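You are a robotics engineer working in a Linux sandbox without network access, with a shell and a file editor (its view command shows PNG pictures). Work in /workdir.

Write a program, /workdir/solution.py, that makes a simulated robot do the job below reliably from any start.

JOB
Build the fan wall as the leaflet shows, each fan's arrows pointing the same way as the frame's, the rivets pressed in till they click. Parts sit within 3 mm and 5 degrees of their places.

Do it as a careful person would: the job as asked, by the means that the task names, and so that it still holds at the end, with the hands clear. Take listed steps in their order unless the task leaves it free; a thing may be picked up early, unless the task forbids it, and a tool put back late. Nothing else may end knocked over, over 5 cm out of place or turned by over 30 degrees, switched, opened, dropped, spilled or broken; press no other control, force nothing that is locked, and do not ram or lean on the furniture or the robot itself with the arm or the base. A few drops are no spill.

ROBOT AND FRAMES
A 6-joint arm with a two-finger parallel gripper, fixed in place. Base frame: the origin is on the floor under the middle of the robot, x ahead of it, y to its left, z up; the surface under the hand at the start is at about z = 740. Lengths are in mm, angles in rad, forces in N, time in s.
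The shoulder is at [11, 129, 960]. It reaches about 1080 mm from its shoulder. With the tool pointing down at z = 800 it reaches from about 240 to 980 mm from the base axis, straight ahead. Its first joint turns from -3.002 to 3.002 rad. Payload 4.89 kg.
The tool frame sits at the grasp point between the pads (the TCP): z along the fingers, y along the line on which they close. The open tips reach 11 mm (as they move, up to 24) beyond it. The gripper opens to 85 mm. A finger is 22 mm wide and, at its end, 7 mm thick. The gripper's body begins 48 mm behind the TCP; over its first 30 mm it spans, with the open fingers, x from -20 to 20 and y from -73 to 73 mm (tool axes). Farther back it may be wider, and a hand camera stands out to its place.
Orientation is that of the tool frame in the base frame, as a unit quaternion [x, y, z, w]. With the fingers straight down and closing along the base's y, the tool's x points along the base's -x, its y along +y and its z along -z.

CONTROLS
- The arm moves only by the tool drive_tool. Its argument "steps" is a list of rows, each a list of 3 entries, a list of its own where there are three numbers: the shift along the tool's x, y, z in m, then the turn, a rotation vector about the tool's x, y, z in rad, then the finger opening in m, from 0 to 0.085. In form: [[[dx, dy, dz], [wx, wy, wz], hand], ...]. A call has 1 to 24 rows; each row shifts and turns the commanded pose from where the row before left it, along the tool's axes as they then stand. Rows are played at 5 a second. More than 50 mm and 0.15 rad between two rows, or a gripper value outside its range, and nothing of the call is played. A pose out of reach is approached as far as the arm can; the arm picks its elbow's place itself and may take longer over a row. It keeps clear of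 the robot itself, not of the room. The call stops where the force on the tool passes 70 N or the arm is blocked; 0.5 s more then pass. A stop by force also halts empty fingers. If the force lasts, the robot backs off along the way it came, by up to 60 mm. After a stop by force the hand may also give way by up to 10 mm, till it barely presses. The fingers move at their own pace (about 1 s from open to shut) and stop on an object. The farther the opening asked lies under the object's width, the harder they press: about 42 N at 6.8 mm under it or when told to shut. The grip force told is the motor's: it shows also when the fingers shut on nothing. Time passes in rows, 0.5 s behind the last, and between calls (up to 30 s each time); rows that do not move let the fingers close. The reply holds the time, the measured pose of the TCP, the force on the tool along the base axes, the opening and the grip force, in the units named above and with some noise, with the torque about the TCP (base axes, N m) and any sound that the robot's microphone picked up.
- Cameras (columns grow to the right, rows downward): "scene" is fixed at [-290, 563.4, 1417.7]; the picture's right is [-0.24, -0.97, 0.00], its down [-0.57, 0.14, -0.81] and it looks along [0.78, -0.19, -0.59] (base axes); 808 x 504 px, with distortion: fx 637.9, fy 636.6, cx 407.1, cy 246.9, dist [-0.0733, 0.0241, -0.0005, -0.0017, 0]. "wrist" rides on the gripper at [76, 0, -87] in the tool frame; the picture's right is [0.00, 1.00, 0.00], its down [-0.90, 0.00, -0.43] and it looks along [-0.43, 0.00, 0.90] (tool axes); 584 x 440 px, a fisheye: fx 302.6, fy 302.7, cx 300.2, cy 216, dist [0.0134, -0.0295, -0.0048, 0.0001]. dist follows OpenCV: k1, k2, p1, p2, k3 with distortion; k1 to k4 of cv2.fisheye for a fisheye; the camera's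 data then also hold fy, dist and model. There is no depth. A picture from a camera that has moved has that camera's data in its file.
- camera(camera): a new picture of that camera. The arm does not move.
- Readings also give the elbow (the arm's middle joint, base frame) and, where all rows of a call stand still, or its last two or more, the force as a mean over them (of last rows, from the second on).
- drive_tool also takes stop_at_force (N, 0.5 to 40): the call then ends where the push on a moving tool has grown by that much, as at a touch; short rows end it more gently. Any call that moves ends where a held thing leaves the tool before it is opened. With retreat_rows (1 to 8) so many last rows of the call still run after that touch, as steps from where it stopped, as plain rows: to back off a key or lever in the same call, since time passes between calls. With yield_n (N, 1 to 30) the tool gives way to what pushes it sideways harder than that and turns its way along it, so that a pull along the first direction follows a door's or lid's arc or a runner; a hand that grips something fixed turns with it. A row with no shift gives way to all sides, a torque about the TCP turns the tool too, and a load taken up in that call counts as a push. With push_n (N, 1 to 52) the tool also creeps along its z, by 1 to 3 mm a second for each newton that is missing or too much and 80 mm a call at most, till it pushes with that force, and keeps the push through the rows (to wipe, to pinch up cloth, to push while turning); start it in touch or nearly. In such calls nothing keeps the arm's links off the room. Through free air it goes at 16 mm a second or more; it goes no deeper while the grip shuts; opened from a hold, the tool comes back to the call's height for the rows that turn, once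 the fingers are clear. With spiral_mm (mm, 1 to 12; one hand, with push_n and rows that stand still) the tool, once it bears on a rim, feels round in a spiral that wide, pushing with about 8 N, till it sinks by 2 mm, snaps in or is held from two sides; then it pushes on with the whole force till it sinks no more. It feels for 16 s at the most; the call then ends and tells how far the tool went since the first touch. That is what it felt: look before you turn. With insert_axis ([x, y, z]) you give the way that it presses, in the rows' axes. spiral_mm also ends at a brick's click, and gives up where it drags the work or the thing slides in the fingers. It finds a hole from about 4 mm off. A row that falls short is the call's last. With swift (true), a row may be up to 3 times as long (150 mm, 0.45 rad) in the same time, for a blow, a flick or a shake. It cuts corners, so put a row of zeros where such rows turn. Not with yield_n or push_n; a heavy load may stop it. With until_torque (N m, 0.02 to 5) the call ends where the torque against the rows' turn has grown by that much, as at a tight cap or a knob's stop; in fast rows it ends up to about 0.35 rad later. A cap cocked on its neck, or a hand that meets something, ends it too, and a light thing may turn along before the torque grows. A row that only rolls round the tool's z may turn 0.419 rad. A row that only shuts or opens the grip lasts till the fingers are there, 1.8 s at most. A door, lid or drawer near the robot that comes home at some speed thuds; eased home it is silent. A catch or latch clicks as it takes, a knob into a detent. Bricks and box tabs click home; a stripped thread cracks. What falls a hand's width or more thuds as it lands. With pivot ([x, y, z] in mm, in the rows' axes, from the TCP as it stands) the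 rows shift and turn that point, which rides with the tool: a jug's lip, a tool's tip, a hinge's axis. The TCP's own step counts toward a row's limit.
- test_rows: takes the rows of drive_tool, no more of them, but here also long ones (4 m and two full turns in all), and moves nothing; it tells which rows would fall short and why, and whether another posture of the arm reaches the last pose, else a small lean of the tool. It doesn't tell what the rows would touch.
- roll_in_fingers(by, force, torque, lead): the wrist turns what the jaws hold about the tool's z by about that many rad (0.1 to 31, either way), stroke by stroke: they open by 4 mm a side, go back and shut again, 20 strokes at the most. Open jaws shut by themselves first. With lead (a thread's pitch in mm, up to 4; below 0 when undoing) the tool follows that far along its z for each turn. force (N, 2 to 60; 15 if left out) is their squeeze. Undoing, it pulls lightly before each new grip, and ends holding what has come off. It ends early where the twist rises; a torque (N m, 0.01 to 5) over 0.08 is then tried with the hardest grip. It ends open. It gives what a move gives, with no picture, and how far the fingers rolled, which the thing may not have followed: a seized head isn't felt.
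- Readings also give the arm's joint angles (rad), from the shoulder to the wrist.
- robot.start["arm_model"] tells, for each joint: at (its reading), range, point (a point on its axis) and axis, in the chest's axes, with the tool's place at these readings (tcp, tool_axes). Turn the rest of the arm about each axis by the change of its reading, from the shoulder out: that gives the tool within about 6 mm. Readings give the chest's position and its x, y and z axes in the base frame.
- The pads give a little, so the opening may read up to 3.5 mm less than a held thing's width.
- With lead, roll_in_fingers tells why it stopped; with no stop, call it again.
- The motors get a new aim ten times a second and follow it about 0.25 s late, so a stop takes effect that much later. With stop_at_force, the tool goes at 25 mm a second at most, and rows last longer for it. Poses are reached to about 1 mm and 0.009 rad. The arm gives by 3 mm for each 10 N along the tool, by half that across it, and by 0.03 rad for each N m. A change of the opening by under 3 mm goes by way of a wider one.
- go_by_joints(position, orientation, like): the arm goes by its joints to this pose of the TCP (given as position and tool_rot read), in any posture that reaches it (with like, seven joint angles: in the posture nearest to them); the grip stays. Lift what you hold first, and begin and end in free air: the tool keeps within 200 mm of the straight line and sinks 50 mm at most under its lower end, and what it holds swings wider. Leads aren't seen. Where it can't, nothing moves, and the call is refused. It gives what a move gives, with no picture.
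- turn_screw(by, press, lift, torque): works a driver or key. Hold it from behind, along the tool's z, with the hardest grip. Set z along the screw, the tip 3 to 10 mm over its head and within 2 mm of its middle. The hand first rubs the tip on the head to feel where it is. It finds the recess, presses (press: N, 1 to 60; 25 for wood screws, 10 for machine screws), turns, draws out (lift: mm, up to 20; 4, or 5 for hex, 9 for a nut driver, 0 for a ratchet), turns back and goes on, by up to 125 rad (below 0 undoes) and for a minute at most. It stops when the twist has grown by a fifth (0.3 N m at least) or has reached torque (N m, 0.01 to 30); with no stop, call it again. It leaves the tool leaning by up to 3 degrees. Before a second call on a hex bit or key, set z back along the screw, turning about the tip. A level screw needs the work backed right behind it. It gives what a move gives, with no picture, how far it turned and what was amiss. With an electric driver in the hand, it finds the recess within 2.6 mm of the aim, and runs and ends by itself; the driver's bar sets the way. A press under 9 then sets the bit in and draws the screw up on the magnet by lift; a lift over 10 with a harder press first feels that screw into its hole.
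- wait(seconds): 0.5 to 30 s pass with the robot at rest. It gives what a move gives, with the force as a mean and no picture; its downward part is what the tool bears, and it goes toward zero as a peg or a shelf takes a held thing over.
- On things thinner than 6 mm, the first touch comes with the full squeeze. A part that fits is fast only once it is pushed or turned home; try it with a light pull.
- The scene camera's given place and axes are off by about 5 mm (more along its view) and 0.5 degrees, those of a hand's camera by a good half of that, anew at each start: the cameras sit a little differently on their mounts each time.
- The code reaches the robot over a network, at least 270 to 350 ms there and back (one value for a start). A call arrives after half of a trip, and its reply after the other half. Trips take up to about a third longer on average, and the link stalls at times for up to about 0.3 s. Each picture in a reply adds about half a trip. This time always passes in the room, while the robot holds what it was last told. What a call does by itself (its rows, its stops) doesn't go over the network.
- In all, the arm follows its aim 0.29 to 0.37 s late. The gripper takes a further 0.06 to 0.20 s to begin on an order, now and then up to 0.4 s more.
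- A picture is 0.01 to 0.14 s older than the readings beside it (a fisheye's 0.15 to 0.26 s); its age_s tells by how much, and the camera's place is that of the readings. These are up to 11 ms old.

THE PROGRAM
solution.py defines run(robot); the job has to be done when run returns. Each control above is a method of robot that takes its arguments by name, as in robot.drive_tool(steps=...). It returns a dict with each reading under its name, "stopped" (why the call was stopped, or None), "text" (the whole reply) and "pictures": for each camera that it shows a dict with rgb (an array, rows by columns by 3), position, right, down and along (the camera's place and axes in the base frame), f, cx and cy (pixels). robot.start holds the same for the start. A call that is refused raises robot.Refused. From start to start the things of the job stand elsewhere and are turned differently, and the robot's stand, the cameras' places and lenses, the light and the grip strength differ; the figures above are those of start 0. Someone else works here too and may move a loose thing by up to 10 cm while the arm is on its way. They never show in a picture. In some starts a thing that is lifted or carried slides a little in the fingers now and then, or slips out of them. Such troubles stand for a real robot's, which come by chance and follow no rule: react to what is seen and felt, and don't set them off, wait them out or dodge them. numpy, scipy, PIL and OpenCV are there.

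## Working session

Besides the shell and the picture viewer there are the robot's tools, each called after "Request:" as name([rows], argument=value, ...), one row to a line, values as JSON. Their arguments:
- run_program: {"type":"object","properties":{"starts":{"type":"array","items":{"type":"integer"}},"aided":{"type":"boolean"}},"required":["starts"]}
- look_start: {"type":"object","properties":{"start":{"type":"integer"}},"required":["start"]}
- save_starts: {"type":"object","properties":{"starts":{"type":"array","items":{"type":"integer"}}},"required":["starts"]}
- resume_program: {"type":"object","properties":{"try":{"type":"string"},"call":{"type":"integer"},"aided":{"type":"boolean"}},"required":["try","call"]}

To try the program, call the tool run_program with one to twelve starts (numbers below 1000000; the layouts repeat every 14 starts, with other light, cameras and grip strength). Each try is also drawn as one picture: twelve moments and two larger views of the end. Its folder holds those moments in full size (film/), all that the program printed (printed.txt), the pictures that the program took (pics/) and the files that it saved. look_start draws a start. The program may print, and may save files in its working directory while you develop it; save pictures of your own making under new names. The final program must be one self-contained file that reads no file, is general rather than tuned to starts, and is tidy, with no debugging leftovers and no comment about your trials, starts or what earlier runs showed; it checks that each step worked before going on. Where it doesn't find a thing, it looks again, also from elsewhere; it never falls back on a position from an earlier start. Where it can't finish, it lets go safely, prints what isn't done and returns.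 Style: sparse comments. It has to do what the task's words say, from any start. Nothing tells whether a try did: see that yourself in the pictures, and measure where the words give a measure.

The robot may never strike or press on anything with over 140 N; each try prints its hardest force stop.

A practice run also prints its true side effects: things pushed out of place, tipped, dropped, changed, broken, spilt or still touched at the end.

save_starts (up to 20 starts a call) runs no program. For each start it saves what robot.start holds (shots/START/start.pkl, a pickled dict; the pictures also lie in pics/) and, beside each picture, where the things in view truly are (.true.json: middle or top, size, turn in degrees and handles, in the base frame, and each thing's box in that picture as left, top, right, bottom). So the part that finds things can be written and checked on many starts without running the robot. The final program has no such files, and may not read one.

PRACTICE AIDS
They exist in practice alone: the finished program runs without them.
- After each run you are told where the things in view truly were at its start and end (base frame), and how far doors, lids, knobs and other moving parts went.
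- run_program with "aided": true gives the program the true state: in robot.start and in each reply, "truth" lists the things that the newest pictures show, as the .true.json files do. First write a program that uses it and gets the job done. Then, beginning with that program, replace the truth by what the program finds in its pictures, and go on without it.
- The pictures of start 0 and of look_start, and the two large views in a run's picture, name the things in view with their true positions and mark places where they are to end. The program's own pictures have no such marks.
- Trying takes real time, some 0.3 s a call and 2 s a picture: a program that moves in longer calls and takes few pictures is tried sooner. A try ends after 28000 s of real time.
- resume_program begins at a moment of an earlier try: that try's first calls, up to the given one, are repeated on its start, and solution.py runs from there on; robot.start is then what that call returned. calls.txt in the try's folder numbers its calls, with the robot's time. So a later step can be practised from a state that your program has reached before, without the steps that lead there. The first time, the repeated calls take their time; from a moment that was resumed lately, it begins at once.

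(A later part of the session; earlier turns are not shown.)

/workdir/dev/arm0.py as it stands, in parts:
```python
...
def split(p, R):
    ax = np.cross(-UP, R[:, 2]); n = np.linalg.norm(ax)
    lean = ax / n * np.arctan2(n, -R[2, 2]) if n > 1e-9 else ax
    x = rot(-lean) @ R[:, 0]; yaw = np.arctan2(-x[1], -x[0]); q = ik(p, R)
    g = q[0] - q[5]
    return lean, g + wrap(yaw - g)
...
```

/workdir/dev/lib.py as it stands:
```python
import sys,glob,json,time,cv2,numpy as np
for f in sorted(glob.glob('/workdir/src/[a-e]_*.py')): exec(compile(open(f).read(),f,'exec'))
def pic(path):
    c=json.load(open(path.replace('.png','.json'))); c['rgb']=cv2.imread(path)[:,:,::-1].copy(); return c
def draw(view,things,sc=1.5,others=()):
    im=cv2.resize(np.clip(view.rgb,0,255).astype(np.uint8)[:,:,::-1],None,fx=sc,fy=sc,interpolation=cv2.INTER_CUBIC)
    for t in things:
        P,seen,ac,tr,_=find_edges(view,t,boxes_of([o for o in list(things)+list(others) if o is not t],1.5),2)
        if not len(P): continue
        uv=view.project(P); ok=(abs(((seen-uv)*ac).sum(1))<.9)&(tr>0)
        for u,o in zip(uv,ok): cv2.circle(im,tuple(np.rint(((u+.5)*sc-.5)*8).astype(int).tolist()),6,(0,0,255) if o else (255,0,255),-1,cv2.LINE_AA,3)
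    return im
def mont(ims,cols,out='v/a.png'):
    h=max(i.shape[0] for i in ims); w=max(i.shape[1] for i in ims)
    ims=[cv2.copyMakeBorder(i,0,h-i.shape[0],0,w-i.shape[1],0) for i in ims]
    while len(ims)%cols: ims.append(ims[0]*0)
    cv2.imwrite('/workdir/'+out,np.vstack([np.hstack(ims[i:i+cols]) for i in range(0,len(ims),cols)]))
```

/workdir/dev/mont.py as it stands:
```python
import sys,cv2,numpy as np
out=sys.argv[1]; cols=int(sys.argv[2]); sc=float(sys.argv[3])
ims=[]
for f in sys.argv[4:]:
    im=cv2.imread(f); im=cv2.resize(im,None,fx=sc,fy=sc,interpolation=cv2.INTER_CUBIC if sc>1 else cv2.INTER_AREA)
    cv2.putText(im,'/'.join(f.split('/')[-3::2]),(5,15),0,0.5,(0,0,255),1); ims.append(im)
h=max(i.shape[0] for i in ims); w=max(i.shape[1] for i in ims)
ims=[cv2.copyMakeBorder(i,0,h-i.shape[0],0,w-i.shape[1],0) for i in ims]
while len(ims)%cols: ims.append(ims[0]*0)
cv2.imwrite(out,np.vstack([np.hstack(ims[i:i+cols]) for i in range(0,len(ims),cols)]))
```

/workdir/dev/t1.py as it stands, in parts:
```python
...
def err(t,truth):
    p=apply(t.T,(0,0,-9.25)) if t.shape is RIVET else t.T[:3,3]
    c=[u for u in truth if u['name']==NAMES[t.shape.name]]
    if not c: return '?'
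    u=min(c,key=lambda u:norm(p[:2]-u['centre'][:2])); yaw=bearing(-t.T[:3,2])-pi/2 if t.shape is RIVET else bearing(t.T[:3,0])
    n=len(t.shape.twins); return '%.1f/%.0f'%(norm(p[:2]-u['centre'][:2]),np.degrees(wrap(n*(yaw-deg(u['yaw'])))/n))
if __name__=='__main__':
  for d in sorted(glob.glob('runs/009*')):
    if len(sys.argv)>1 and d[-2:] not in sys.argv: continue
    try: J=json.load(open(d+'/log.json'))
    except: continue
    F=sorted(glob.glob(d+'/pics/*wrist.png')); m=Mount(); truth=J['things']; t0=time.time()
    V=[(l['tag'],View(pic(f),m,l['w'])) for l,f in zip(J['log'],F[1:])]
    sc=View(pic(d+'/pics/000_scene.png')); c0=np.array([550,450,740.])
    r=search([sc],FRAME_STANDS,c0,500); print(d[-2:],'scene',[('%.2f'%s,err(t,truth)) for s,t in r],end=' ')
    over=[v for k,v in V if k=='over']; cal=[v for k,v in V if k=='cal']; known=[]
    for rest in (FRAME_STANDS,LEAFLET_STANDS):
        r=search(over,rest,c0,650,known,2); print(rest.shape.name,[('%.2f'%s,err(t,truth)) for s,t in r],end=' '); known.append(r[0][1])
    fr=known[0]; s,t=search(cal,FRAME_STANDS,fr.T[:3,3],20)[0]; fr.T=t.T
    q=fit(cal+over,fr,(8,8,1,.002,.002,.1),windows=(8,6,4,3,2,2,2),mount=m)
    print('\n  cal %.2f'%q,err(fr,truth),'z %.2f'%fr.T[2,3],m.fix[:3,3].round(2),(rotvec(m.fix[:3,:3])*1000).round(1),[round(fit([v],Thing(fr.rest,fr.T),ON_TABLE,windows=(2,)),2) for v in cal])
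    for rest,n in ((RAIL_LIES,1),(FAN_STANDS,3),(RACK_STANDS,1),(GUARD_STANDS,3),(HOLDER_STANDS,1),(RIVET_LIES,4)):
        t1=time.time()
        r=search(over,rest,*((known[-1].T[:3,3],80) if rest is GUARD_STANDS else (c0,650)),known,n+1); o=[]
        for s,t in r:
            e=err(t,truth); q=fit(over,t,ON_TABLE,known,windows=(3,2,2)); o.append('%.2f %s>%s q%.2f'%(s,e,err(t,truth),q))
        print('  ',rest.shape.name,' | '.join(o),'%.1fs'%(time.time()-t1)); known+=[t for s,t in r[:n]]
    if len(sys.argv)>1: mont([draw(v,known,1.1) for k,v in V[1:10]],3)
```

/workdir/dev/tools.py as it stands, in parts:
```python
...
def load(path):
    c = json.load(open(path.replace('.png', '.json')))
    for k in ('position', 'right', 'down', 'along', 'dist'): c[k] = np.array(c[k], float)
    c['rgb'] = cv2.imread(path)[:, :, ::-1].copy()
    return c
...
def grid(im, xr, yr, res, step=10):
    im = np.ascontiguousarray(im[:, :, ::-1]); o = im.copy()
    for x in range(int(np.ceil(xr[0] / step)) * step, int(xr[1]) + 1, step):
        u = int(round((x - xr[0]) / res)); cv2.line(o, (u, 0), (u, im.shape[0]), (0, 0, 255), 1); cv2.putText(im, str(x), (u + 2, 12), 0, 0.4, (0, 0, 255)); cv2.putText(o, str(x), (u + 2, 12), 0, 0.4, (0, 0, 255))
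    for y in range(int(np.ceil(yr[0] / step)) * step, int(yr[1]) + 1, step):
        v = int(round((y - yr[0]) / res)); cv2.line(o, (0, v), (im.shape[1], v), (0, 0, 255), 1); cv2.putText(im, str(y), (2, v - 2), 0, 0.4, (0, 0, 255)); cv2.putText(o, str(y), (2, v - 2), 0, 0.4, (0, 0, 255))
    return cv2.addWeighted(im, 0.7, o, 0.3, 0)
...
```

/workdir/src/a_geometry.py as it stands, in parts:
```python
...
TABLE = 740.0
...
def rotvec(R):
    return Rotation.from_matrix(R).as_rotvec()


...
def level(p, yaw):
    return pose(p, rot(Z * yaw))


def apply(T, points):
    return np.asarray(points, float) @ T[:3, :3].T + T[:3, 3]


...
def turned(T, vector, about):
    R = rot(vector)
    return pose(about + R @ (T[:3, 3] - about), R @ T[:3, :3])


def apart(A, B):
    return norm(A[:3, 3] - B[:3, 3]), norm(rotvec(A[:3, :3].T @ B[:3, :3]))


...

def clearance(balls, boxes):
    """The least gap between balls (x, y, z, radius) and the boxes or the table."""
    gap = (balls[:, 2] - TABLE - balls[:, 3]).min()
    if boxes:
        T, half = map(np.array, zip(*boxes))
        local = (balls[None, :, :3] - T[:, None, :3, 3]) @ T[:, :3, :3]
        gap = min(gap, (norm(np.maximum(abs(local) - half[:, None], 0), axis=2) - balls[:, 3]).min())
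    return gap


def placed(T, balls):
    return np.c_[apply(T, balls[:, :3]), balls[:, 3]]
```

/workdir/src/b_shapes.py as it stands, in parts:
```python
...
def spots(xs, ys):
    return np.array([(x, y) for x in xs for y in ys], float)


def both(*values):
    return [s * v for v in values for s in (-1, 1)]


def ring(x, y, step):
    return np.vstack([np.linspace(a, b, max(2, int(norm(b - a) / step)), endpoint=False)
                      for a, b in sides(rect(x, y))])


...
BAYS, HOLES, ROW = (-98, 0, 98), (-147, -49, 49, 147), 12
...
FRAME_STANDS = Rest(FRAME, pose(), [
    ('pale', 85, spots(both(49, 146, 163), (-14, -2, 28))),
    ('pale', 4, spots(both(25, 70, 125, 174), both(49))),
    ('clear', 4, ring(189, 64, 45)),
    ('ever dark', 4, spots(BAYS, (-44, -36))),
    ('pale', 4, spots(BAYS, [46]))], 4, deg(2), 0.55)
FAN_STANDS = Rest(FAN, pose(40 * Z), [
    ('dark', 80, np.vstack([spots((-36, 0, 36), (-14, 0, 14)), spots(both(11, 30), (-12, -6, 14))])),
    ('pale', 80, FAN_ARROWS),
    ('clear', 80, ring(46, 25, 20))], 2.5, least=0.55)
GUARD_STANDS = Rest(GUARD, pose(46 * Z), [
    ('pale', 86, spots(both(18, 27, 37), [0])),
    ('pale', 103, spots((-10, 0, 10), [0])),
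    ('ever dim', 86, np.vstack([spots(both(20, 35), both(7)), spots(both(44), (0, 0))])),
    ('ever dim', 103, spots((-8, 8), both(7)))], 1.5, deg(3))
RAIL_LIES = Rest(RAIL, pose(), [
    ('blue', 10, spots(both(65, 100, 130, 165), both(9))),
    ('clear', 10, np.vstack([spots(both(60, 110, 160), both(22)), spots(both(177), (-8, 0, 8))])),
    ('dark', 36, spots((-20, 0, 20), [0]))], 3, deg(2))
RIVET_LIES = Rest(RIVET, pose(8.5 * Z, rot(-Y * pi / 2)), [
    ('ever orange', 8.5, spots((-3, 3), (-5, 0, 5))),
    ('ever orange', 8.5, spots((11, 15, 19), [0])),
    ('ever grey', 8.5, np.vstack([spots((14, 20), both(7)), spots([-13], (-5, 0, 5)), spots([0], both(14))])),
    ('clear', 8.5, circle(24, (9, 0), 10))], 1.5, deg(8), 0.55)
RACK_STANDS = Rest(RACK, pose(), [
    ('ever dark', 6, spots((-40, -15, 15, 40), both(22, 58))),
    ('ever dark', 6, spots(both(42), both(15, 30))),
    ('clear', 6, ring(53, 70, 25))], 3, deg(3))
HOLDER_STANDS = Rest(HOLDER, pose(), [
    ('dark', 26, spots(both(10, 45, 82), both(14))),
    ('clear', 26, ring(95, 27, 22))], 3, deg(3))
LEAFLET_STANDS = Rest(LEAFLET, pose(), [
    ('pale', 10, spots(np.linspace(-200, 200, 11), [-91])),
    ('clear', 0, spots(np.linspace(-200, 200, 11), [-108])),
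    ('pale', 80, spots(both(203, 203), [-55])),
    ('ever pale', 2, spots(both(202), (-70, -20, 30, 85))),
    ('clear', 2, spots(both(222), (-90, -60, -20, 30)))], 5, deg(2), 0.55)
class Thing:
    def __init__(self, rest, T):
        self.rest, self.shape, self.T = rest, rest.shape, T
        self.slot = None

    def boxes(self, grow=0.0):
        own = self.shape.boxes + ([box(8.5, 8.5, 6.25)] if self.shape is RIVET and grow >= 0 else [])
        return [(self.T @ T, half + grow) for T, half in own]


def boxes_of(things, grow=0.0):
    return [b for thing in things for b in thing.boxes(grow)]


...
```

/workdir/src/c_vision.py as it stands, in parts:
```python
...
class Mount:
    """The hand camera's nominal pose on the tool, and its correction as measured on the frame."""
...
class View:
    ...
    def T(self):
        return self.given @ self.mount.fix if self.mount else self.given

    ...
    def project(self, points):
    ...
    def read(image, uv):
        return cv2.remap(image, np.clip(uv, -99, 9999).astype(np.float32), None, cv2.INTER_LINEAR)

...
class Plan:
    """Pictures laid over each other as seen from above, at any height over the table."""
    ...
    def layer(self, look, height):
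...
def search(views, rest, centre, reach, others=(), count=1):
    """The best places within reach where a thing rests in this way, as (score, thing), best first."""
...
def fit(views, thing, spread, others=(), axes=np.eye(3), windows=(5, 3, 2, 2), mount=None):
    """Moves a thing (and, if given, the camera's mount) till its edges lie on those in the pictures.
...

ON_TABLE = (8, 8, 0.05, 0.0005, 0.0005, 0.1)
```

View /workdir/v/a.png

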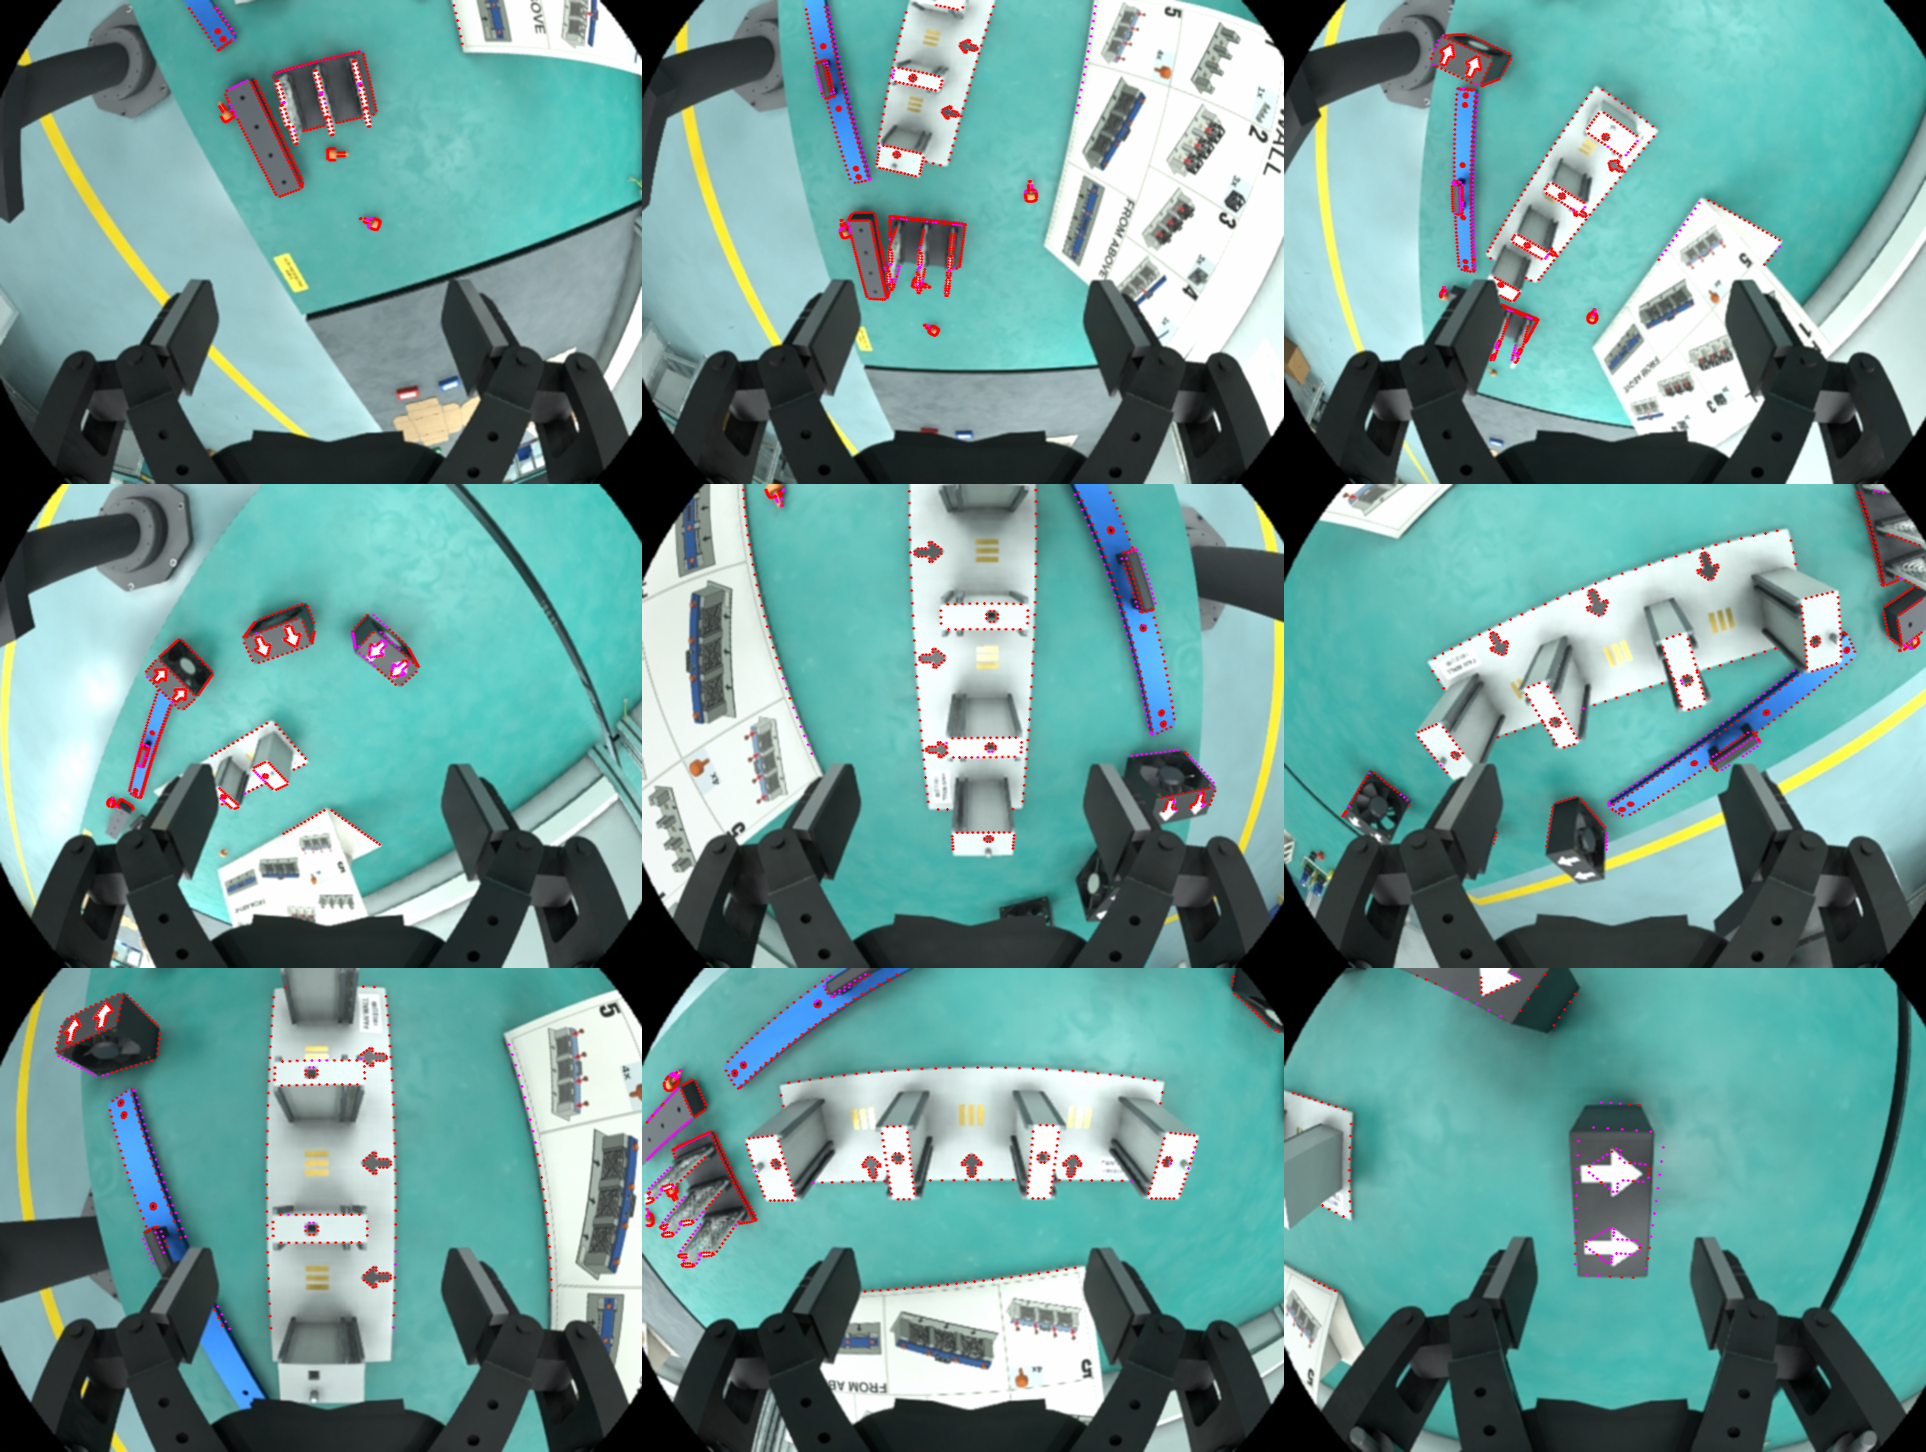

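View /workdir/start0/pics/000_scene.png

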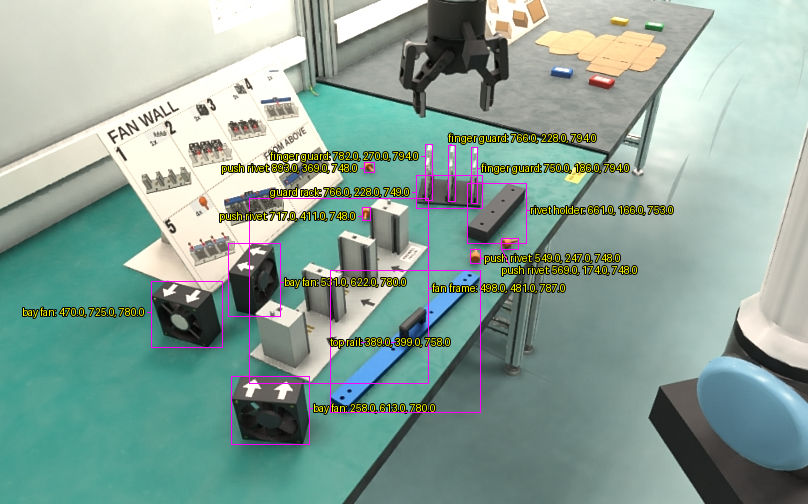

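```bash
cd /workdir; ls runs/009_start15/pics | head -30 | tr '\n' ' '; python dev/mont.py v/a.png 3 1.0 $(ls runs/009_start15/pics/*wrist.png | sed -n 2,6p) runs/009_start15/pics/000_scene.png; cat solution.py | tail -50
```

```text
000_scene.json 000_scene.png 000_wrist.json 000_wrist.png 002_wrist.json 002_wrist.png 005_wrist.json 005_wrist.png 007_wrist.json 007_wrist.png 010_wrist.json 010_wrist.png 012_wrist.json 012_wrist.png 015_wrist.json 015_wrist.png 017_wrist.json 017_wrist.png 021_wrist.json 021_wrist.png 024_wrist.json 024_wrist.png 026_wrist.json 026_wrist.png 029_wrist.json 029_wrist.png 032_wrist.json 032_wrist.png         n = max(1, int(np.ceil(max(np.linalg.norm(p - p0) / step, (np.linalg.norm(l1 - l0) + abs(y1 - y0)) / turn))))
        return [(p0 + (p - p0) * t, rot(l0 + (l1 - l0) * t) @ down(y0 + (y1 - y0) * t)) for t in np.arange(1, n + 1) / n]
    def go(s, p, R=None, hand=None, step=45, **kw):
        if hand is not None: s.hand = hand
        return s.play(s.line(s.cp, s.cR, np.array(p, float), s.cR if R is None else R, step), **kw)
    def over(s, p, R, z, hand=None):
        if hand is not None: s.hand = hand
        p = np.array(p, float); a = np.r_[s.cp[:2], max(z, s.cp[2])]; b = np.r_[p[:2], max(z, p[2])]
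        return s.play(s.line(s.cp, s.cR, a, s.cR) + s.line(a, s.cR, b, R) + s.line(b, R, p, R), tag='over')
    def trim(s, p, R, tol=0.55, n=5):
        for i in range(n):
            if np.linalg.norm((s.p - p)[:2]) < tol and abs(s.p[2] - p[2]) < 0.7: break
            s.go(s.cp + 0.7 * (p - s.p), R, tag='trim')
        print('   trimmed', np.round(s.p - p, 1))
    def grip(s, w):
        s.hand = w; return s.play([], still=1, tag='grip')
    def snap(s, cam='wrist'):
        return s.r.camera(camera=cam)['pictures'][cam]

def run(robot):
    import json
    a = Arm(robot); T = {}; log = []
    def note(rep):
        for t in rep.get('truth', []):
            k = [k for k in T if k[0] == t['name'] and np.hypot(k[1] - t['centre'][0], k[2] - t['centre'][1]) < 8]
            T[k[0] if k else (t['name'], *t['centre'][:2])] = t
    def snap(tag):
        rep = robot.camera(camera='wrist'); note(rep); log.append(dict(tag=tag, p=a.p.tolist(), R=a.R.tolist(), w=a.width, truth=rep['truth']))
    note(robot.start)
    f = [t for t in T.values() if t['name'] == 'fan frame'][0]; c = np.array(f['centre'][:2] + [0]); fy = D(f['yaw'])
    az = np.arctan2(c[1], c[0] - 60)
    for k in (-2, -1, 0, 1, 2):
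        b = az + D(21) * k; u = np.array([np.cos(b), np.sin(b), 0])
        R = down(b - D(90), D(-8)); p = np.array([60, 0, 1215]) + 730 * u - R @ [76, 0, -87]
        a.over(p, R, 1120, hand=85); snap('over')
    for dy, lean, dist in ((0, 0, 260), (90, -10, 250), (180, 25, 230), (270, -10, 250)):
        y = fy + D(dy); y = az + wrap(y - az)
        if abs(y - az + 0.2) > 2.9: y -= np.sign(y - az) * 0.35
        R = down(y, D(lean)); look = R @ rot([0, D(-18), 0])[:, 2]
        p = c + UP * 800 - dist * look - R @ [76, 0, -87]
        a.over(p, R, 980); snap('cal')
    for t in list(T.values()):
        c = np.array(t['centre'][:2] + [0]); b = np.arctan2(c[1], c[0] - 60); y = D(t['yaw'])
        if np.hypot(c[0] - 60, c[1]) > 880: continue
        y = b + wrap(2 * (y - b)) / 2
        if t['name'] == 'bay fan': a.over(c + UP * 880, down(y), 950, hand=60); snap('fan')
        if t['name'] == 'guard rack': a.over(c + UP * 895, down(y), 950, hand=25); snap('guard')
        if t['name'] == 'top rail': a.over(c + UP * 890, down(y), 950, hand=40); snap('rail')
        if t['name'] == 'push rivet' and not any(l['tag'] == 'rivet' for l in log): a.over(c + UP * 885, down(b), 950, hand=30); snap('rivet')
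    json.dump(dict(log=log, things=list(T.values())), open('log.json', 'w'))
```

View /workdir/v/a.png

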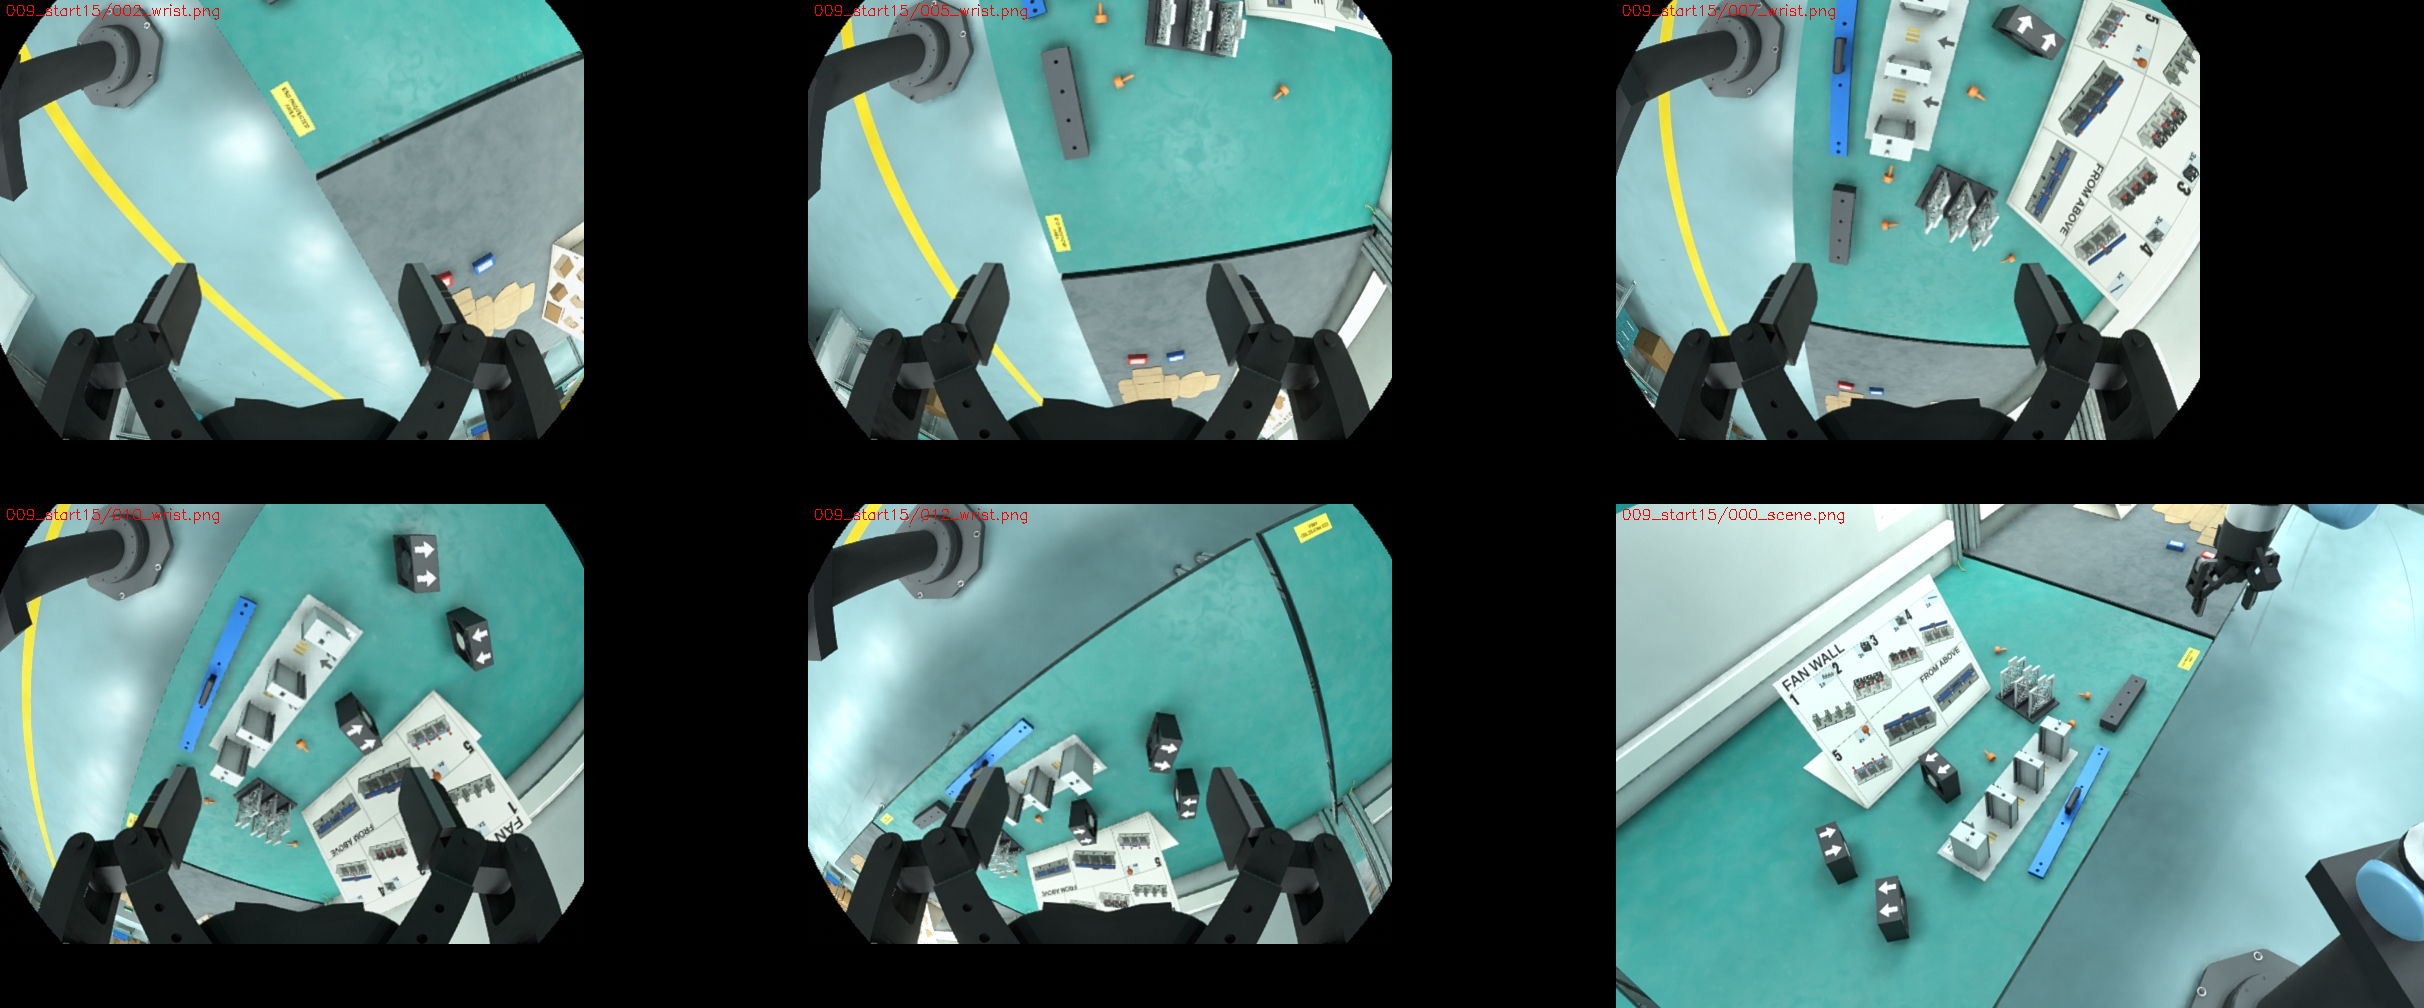

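```bash
cd /workdir; python - <<'E'
import pickle,glob
s=pickle.load(open(sorted(glob.glob('shots/*/start.pkl'))[0],'rb'))
print({k:(v if k not in('pictures','text') else '..') for k,v in s.items()})
print(sorted(int(p.split('/')[1]) for p in glob.glob('shots/*')))
import json
print(json.dumps(json.load(open('runs/009_start15/log.json'))['things'])[:1500])
E
grep -h -o "heard[^']*\|stopped[^]]*" runs/00[678]*/printed.txt | cut -c1-160 | sed 's/[0-9.]\+/N/g' | sort | uniq -c | sort -rn | head -20
```

```text
{'stopped': None, 'text': '..', 'time_s': 0.0, 'position': [502.6, 313.1, 1054.1], 'tool_rot': [0.0, 1.0, 0.0, 0.0], 'ft_force': [-0.1, -0.7, 1.3], 'torque': [0.01, 0.04, -0.01], 'width': 85.1, 'grip_force': 0.0, 'joint angles': [0.367, 0.101, 0.0, 1.691, 1.794, 1.571, 0.367], 'elbow': [99.3, 24.2, 1383.7], 'chest position': [-0.2, 0.0, 960.0], 'chest axes': [[1.0, 0.0, 0.0], [0.0, 1.0, 0.0], [0.0, 0.0, 1.0]], 'pictures': '..', 'arm_model': {'at': [0.366, 0.1014, 0.0, 1.69192, 1.79333, 1.5708, 0.36582], 'range': [[-2.96706, 2.96706], [-1.65806, 1.95477], [0.0, 0.0], [0.03491, 2.86234], [-1.15192, 4.76475], [-2.96706, 2.96706], [-3.05433, 3.05433]], 'point': [[60.0, 0.0, 0.0], [10.6, 128.9, 0.0], [10.6, 128.9, 0.0], [97.7, 21.9, 422.8], [454.7, 158.7, 336.3], [409.2, 277.3, 336.3], [502.6, 313.1, 236.3]], 'axis': [[0.0, 0.0, 1.0], [-0.3578, 0.9338, 0.0], [0.0, 0.0, 0.0], [-0.3578, 0.9338, 0.0], [0.3578, -0.9338, 0.0], [-0.9338, -0.3578, 0.0001], [-0.0001, 0.0, -1.0]], 'slides': [False, False, False, False, False, False, False], 'tcp': [502.6, 313.1, 94.2], 'tool_axes': [[-1.0, -0.0001, 0.0001], [-0.0001, 1.0, 0.0], [-0.0001, 0.0, -1.0]]}}
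[0, 1, 2, 3, 4, 5, 6, 7, 8, 9, 10, 11, 12, 13]
[{"name": "fan frame", "centre": [461.0, 620.0, 787.0], "size": [360.0, 110.0, 94.0], "yaw": 134.0, "tilt": 0, "foot_top_z": [740.0, 834.0]}, {"name": "bay fan", "centre": [526.0, 755.0, 780.0], "size": [80.0, 38.0, 80.0], "yaw": 28.0, "tilt": 0, "foot_top_z": [740.0, 820.0]}, {"name": "finger guard", "centre": [694.0, 499.0, 794.0], "size": [80.0, 5.0, 97.0], "yaw": -58.0, "tilt": 0, "foot_top_z": [746.0, 843.0]}, {"name": "bay fan", "centre": [263.0, 872.0, 780.0], "size": [80.0, 38.0, 80.0], "yaw": -1.0, "tilt": 0, "foot_top_z": [740.0, 820.0]}, {"name": "finger guard", "centre": [732.0, 523.0, 794.0], "size": [80.0, 5.0, 97.0], "yaw": -58.0, "tilt": 0, "foot_top_z": [746.0, 843.0]}, {"name": "bay fan", "centre": [394.0, 961.0, 780.0], "size": [80.0, 38.0, 80.0], "yaw": -166.0, "tilt": 0, "foot_top_z": [740.0, 820.0]}, {"name": "finger guard", "centre": [770.0, 547.0, 794.0], "size": [80.0, 5.0, 97.0], "yaw": -58.0, "tilt": 0, "foot_top_z": [746.0, 843.0]}, {"name": "top rail", "centre": [415.0, 509.0, 758.0], "size": [340.0, 30.0, 36.0], "yaw": -40.0, "tilt": 0, "foot_top_z": [740.0, 776.0]}, {"name": "push rivet", "centre": [922.0, 544.0, 748.0], "size": [17.0, 17.0, 31.0], "yaw": 173.0, "tilt": 90, "foot_top_z": [740.0, 757.0]}, {"name": "push rivet", "centre": [582.0, 645.0, 748.0], "size": [17.0, 17.0, 31.0], "yaw": -64.0, "tilt": 90, "foot_top_z": [740.0, 757.0]}, {"name": "push rivet", "centre": [621.0, 452.0, 748.0], "size": [17.0, 17.0, 31.0], "yaw": 39.0, "tilt":
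      6 stopped in row N: the force on the tool changed by as much as was asked; the commanded pose now lies on the row's line, as far along as the tool got"
      1 heard: snap
```

```bash
cd /workdir; python - <<'E'
import re
s=open('src/c_vision.py').read()
s=s.replace('''ON_TABLE = (8, 8, 0.05, 0.0005, 0.0005, 0.1)

''','''ON_TABLE = (8, 8, 0.05, 0.0005, 0.0005, 0.1)


def overlaps(thing, others):
    balls = placed(thing.T, thing.shape.balls)
    return any(clearance(balls + (0, 0, 0, -2.5), other.boxes(-0.5), table=False) < 0 for other in others)


def find(views, rest, centre, reach, others=(), count=1, windows=(4, 3, 2, 2)):
    """Things that rest in this way and whose outlines fit the pictures, best first."""
    fitted = []
    for score, thing in search(views, rest, centre, reach, others, count + 2):
        ways = [thing, Thing(rest, turned(thing.T, Z * pi, thing.T[:3, 3]))][:3 - len(rest.shape.twins)]
        for way in ways:
            if not overlaps(way, others):
                way.share = fit(views, way, ON_TABLE, others, windows=windows)
                fitted.append((way.share * score, way))
    found = []
    for _, thing in sorted(fitted, key=lambda f: -f[0]):
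        if len(found) < count and not overlaps(thing, found):
            found.append(thing)
    return found

''')
open('src/c_vision.py','w').write(s)
s=open('src/a_geometry.py').read()
s=s.replace('''def clearance(balls, boxes):''','''def clearance(balls, boxes, table=True):''').replace('''    gap = (balls[:, 2] - TABLE - balls[:, 3]).min()
''','''    gap = (balls[:, 2] - TABLE - balls[:, 3]).min() if table else np.inf
''')
open('src/a_geometry.py','w').write(s)
s=open('src/b_shapes.py').read()
s=s.replace("        self.slot = None\n","        self.slot, self.share = None, 0.0\n")
open('src/b_shapes.py','w').write(s)
E
cat > dev/t2.py <<'E'
exec(open('/workdir/dev/t1.py').read().split("if __name__")[0])
import pickle
def marks(views,t,others):
    r=t.rest; P=Plan(views,t.T[:3,3],260,2,boxes_of(others)); o=[]
    for look,h,pts in r.marks:
        w=apply(t.T@inv(r.T),np.c_[pts,0*pts[:,0]]); ij=np.rint((w[:,:2]-P.grid[0,0,:2])/2).astype(int)
        o.append('%.2f'%np.nan_to_num(P.layer(look,h)[ij[:,1],ij[:,0]],nan=.35).mean())
    return ' '.join(o)
for d in sorted(glob.glob('runs/009*')):
    try: J=json.load(open(d+'/log.json'))
    except: continue
    F=sorted(glob.glob(d+'/pics/*wrist.png')); m=Mount(); truth=J['things']
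    V=[(l['tag'],View(pic(f),m,l['w'])) for l,f in zip(J['log'],F[1:])]
    sc=View(pic(d+'/pics/000_scene.png')); c0=np.array([550,450,740.])
    over=[v for k,v in V if k=='over']; cal=[v for k,v in V if k=='cal']
    u=[u for u in truth if u['name']=='fan frame'][0]; t=Thing(FRAME_STANDS,level(u['centre'][:2]+[740],deg(u['yaw'])))
    print(d[-2:],'over',marks(over,t,[]),'| cal',marks(cal,t,[]),'| scene',marks([sc],t,[]), 'r/light', [ '%.2f'%(v.read(v.rgb,v.project(apply(t.T,[(25,49,4),(25,-49,4),(0,-40,4)]))[None])[0][i,0]) for v in cal[:1] for i in range(3)])
E
python dev/t2.py
```

```text
15 over 0.98 0.81 0.95 0.67 1.00 | cal 1.00 0.92 0.90 1.00 1.00 | scene 0.86 0.55 0.63 0.11 1.00 r/light ['209.20', '241.50', '164.06']
16 over 0.97 0.84 0.93 0.17 0.82 | cal 0.99 0.86 0.90 0.63 1.00 | scene 1.00 0.93 0.69 0.68 1.00 r/light ['213.32', '209.30', '211.16']
17 over 1.00 0.88 0.95 0.97 0.82 | cal 1.00 0.94 0.90 1.00 1.00 | scene 1.00 0.87 0.74 0.37 0.97 r/light ['203.60', '194.51', '75.10']
18 over 1.00 0.97 0.95 0.99 1.00 | cal 1.00 0.95 0.90 1.00 1.00 | scene 0.98 0.98 0.74 0.04 1.00 r/light ['176.22', '186.93', '73.90']
20 over 1.00 0.97 0.95 0.97 1.00 | cal 1.00 0.95 0.90 1.00 1.00 | scene 0.56 0.78 0.78 0.18 1.00 r/light ['222.29', '249.29', '129.67']
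21 over 1.00 0.94 0.95 0.58 0.80 | cal 1.00 0.97 0.90 1.00 1.00 | scene 0.81 0.74 0.57 0.34 1.00 r/light ['210.62', '204.97', '85.45']
22 over 1.00 0.95 1.00 0.47 1.00 | cal 1.00 0.95 0.90 0.99 1.00 | scene 1.00 0.94 0.80 0.67 1.00 r/light ['193.82', '186.05', '119.17']
24 over 0.97 0.85 1.00 0.45 1.00 | cal 1.00 0.86 0.90 0.97 1.00 | scene 0.44 0.73 0.72 0.50 1.00 r/light ['231.02', '248.19', '219.90']
26 over 1.00 0.90 0.95 0.81 0.80 | cal 1.00 0.94 0.90 0.98 1.00 | scene 0.83 0.94 0.69 0.01 0.99 r/light ['194.73', '190.33', '84.55']
27 over 1.00 0.98 0.95 0.80 0.84 | cal 1.00 0.93 0.90 0.98 1.00 | scene 0.97 0.81 0.79 0.48 1.00 r/light ['180.14', '200.55', '95.32']
```

```bash
cd /workdir; python - <<'E'
s=open('src/b_shapes.py').read()
s=s.replace("""    ('ever dark', 4, spots(BAYS, (-44, -36))),
    ('pale', 4, spots(BAYS, [46]))], 4, deg(2), 0.55)""","""    ('ever pale', 4, spots(both(25, 70, 125), both(30)))], 4, deg(2), 0.55)""")
s=s.replace("""    ('pale', 4, spots(both(25, 70, 125, 174), both(49))),
    ('clear', 4, ring(189, 64, 45)),""","""    ('clear', 4, ring(189, 64, 45)),
    ('pale', 4, spots(both(25, 70, 125, 174), both(49))),""")
open('src/b_shapes.py','w').write(s)
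s=open('dev/t1.py').read().split("if __name__")[0]
s+='''if __name__=='__main__':
  for d in sorted(glob.glob('runs/009*')):
    if len(sys.argv)>1 and d[-2:] not in sys.argv: continue
    try: J=json.load(open(d+'/log.json'))
    except: continue
    F=sorted(glob.glob(d+'/pics/*wrist.png')); m=Mount(); truth=J['things']; t0=time.time()
    V=[(l['tag'],View(pic(f),m,l['w'])) for l,f in zip(J['log'],F[1:])]
    c0=np.array([550,450,740.]); sh=lambda r:' | '.join('%.2f %s'%(t.share,err(t,truth)) for t in r)
    over=[v for k,v in V if k=='over']; cal=[v for k,v in V if k=='cal']; known=[]
    for rest in (LEAFLET_STANDS,FRAME_STANDS):
        r=find(over,rest,c0,650,known,2,(6,4,3,2)); print(d[-2:],rest.shape.name,sh(r),end='   '); known.append(r[0])
    fr=known[1]; fr.T=find(cal,FRAME_STANDS,fr.T[:3,3],25,known[:1],1,(8,6,4))[0].T
    q=fit(cal+over,fr,(8,8,1,.002,.002,.1),windows=(8,6,4,3,2,2,2),mount=m)
    print('\\n  cal %.2f'%q,err(fr,truth),'z %.2f'%fr.T[2,3],m.fix[:3,3].round(2),(rotvec(m.fix[:3,:3])*1000).round(1),'%.1fs'%(time.time()-t0))
    for rest,n in ((RAIL_LIES,1),(FAN_STANDS,3),(RACK_STANDS,1),(GUARD_STANDS,3),(HOLDER_STANDS,1),(RIVET_LIES,4)):
        t1=time.time()
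        r=find(over,rest,*((known[-1].T[:3,3],80) if rest is GUARD_STANDS else (c0,650)),known,n+1)
        print('  ',rest.shape.name,sh(r),'%.1fs'%(time.time()-t1)); known+=r[:n]
    o=[]
    for k,v in V:
        if k in('over','cal'): continue
        t=min([t for t in known if k in t.shape.name],key=lambda t:norm((t.T-v.tool)[:2,3])); u=Thing(t.rest,t.T)
        q=fit([v],u,ON_TABLE,[o_ for o_ in known if o_ is not t],windows=(6,4,2,2)); o.append('%s %.2f %.1f'%(k,q,apart(t.T,u.T)[0]))
    print('   close',o)
'''
open('dev/t1.py','w').write(s)
E
time python dev/t1.py 2>&1 | cut -c1-200
```

```text
15 leaflet 0.64 2.2/-1   15 frame 0.73 4.2/1 | 0.11 575.1/1   
  cal 0.97 1.2/0 z 740.02 [ 0.34 -1.53  0.34] [-11.5   1.6  -2. ] 12.1s
   top rail 0.86 1.3/-0 6.4s
   fan 0.96 1.0/0 | 0.94 1.4/0 | 0.96 0.6/0 2.2s
   rack 0.67 1.3/-0 1.9s
   guard 0.80 0.9/0 | 0.76 1.3/0 | 0.78 1.5/0 | 0.37 41.3/24 3.5s
   holder 0.88 1.3/-0 2.6s
   rivet 0.90 1.9/1 | 0.91 0.9/-2 | 0.83 0.6/6 | 0.82 1.7/-3 2.9s
   close ['rail 0.96 0.3', 'rivet 0.73 0.4', 'guard 0.79 0.6']
16 leaflet 1.00 7.6/0   16 frame 0.54 7.4/0 | 0.20 59.7/-180   Traceback (most recent call last):
  File "/workdir/dev/t1.py", line 20, in <module>
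    fr=known[1]; fr.T=find(cal,FRAME_STANDS,fr.T[:3,3],25,known[:1],1,(8,6,4))[0].T
                      ~~~~~~~~~~~~~~~~~~~~~~~~~~~~~~~~~~~~~~~~~~~~~~~~~~~~~~~~^^^
IndexError: list index out of range
real	0m44.513s
user	0m42.447s
sys	0m2.561s
```

```bash
cd /workdir; cat > dev/t2.py <<'E'
exec(open('/workdir/dev/t1.py').read().split("if __name__")[0])
d='runs/009_start16'; J=json.load(open(d+'/log.json'))
F=sorted(glob.glob(d+'/pics/*wrist.png')); m=Mount(); truth=J['things']
V=[(l['tag'],View(pic(f),m,l['w'])) for l,f in zip(J['log'],F[1:])]
over=[v for k,v in V if k=='over']; cal=[v for k,v in V if k=='cal']
u=[u for u in truth if u['name']=='fan frame'][0]; t=Thing(FRAME_STANDS,level(u['centre'][:2]+[740],deg(u['yaw'])))
print(search(cal,FRAME_STANDS,t.T[:3,3],25))
P=Plan(cal,t.T[:3,3],250,1,[])
ims=[(np.nan_to_num(P.layer(*a),nan=.35)*255).astype(np.uint8) for a in (('clear',85),('pale',85),('clear',4))]
mont([cv2.cvtColor(i,cv2.COLOR_GRAY2BGR) for i in ims]+[draw(v,[t],.9) for v in cal[:3]],3)
E
python dev/t2.py
```

```text
[(np.float32(0.8101996), <__main__.Thing object at 0x7fcabeba5d10>)]
```

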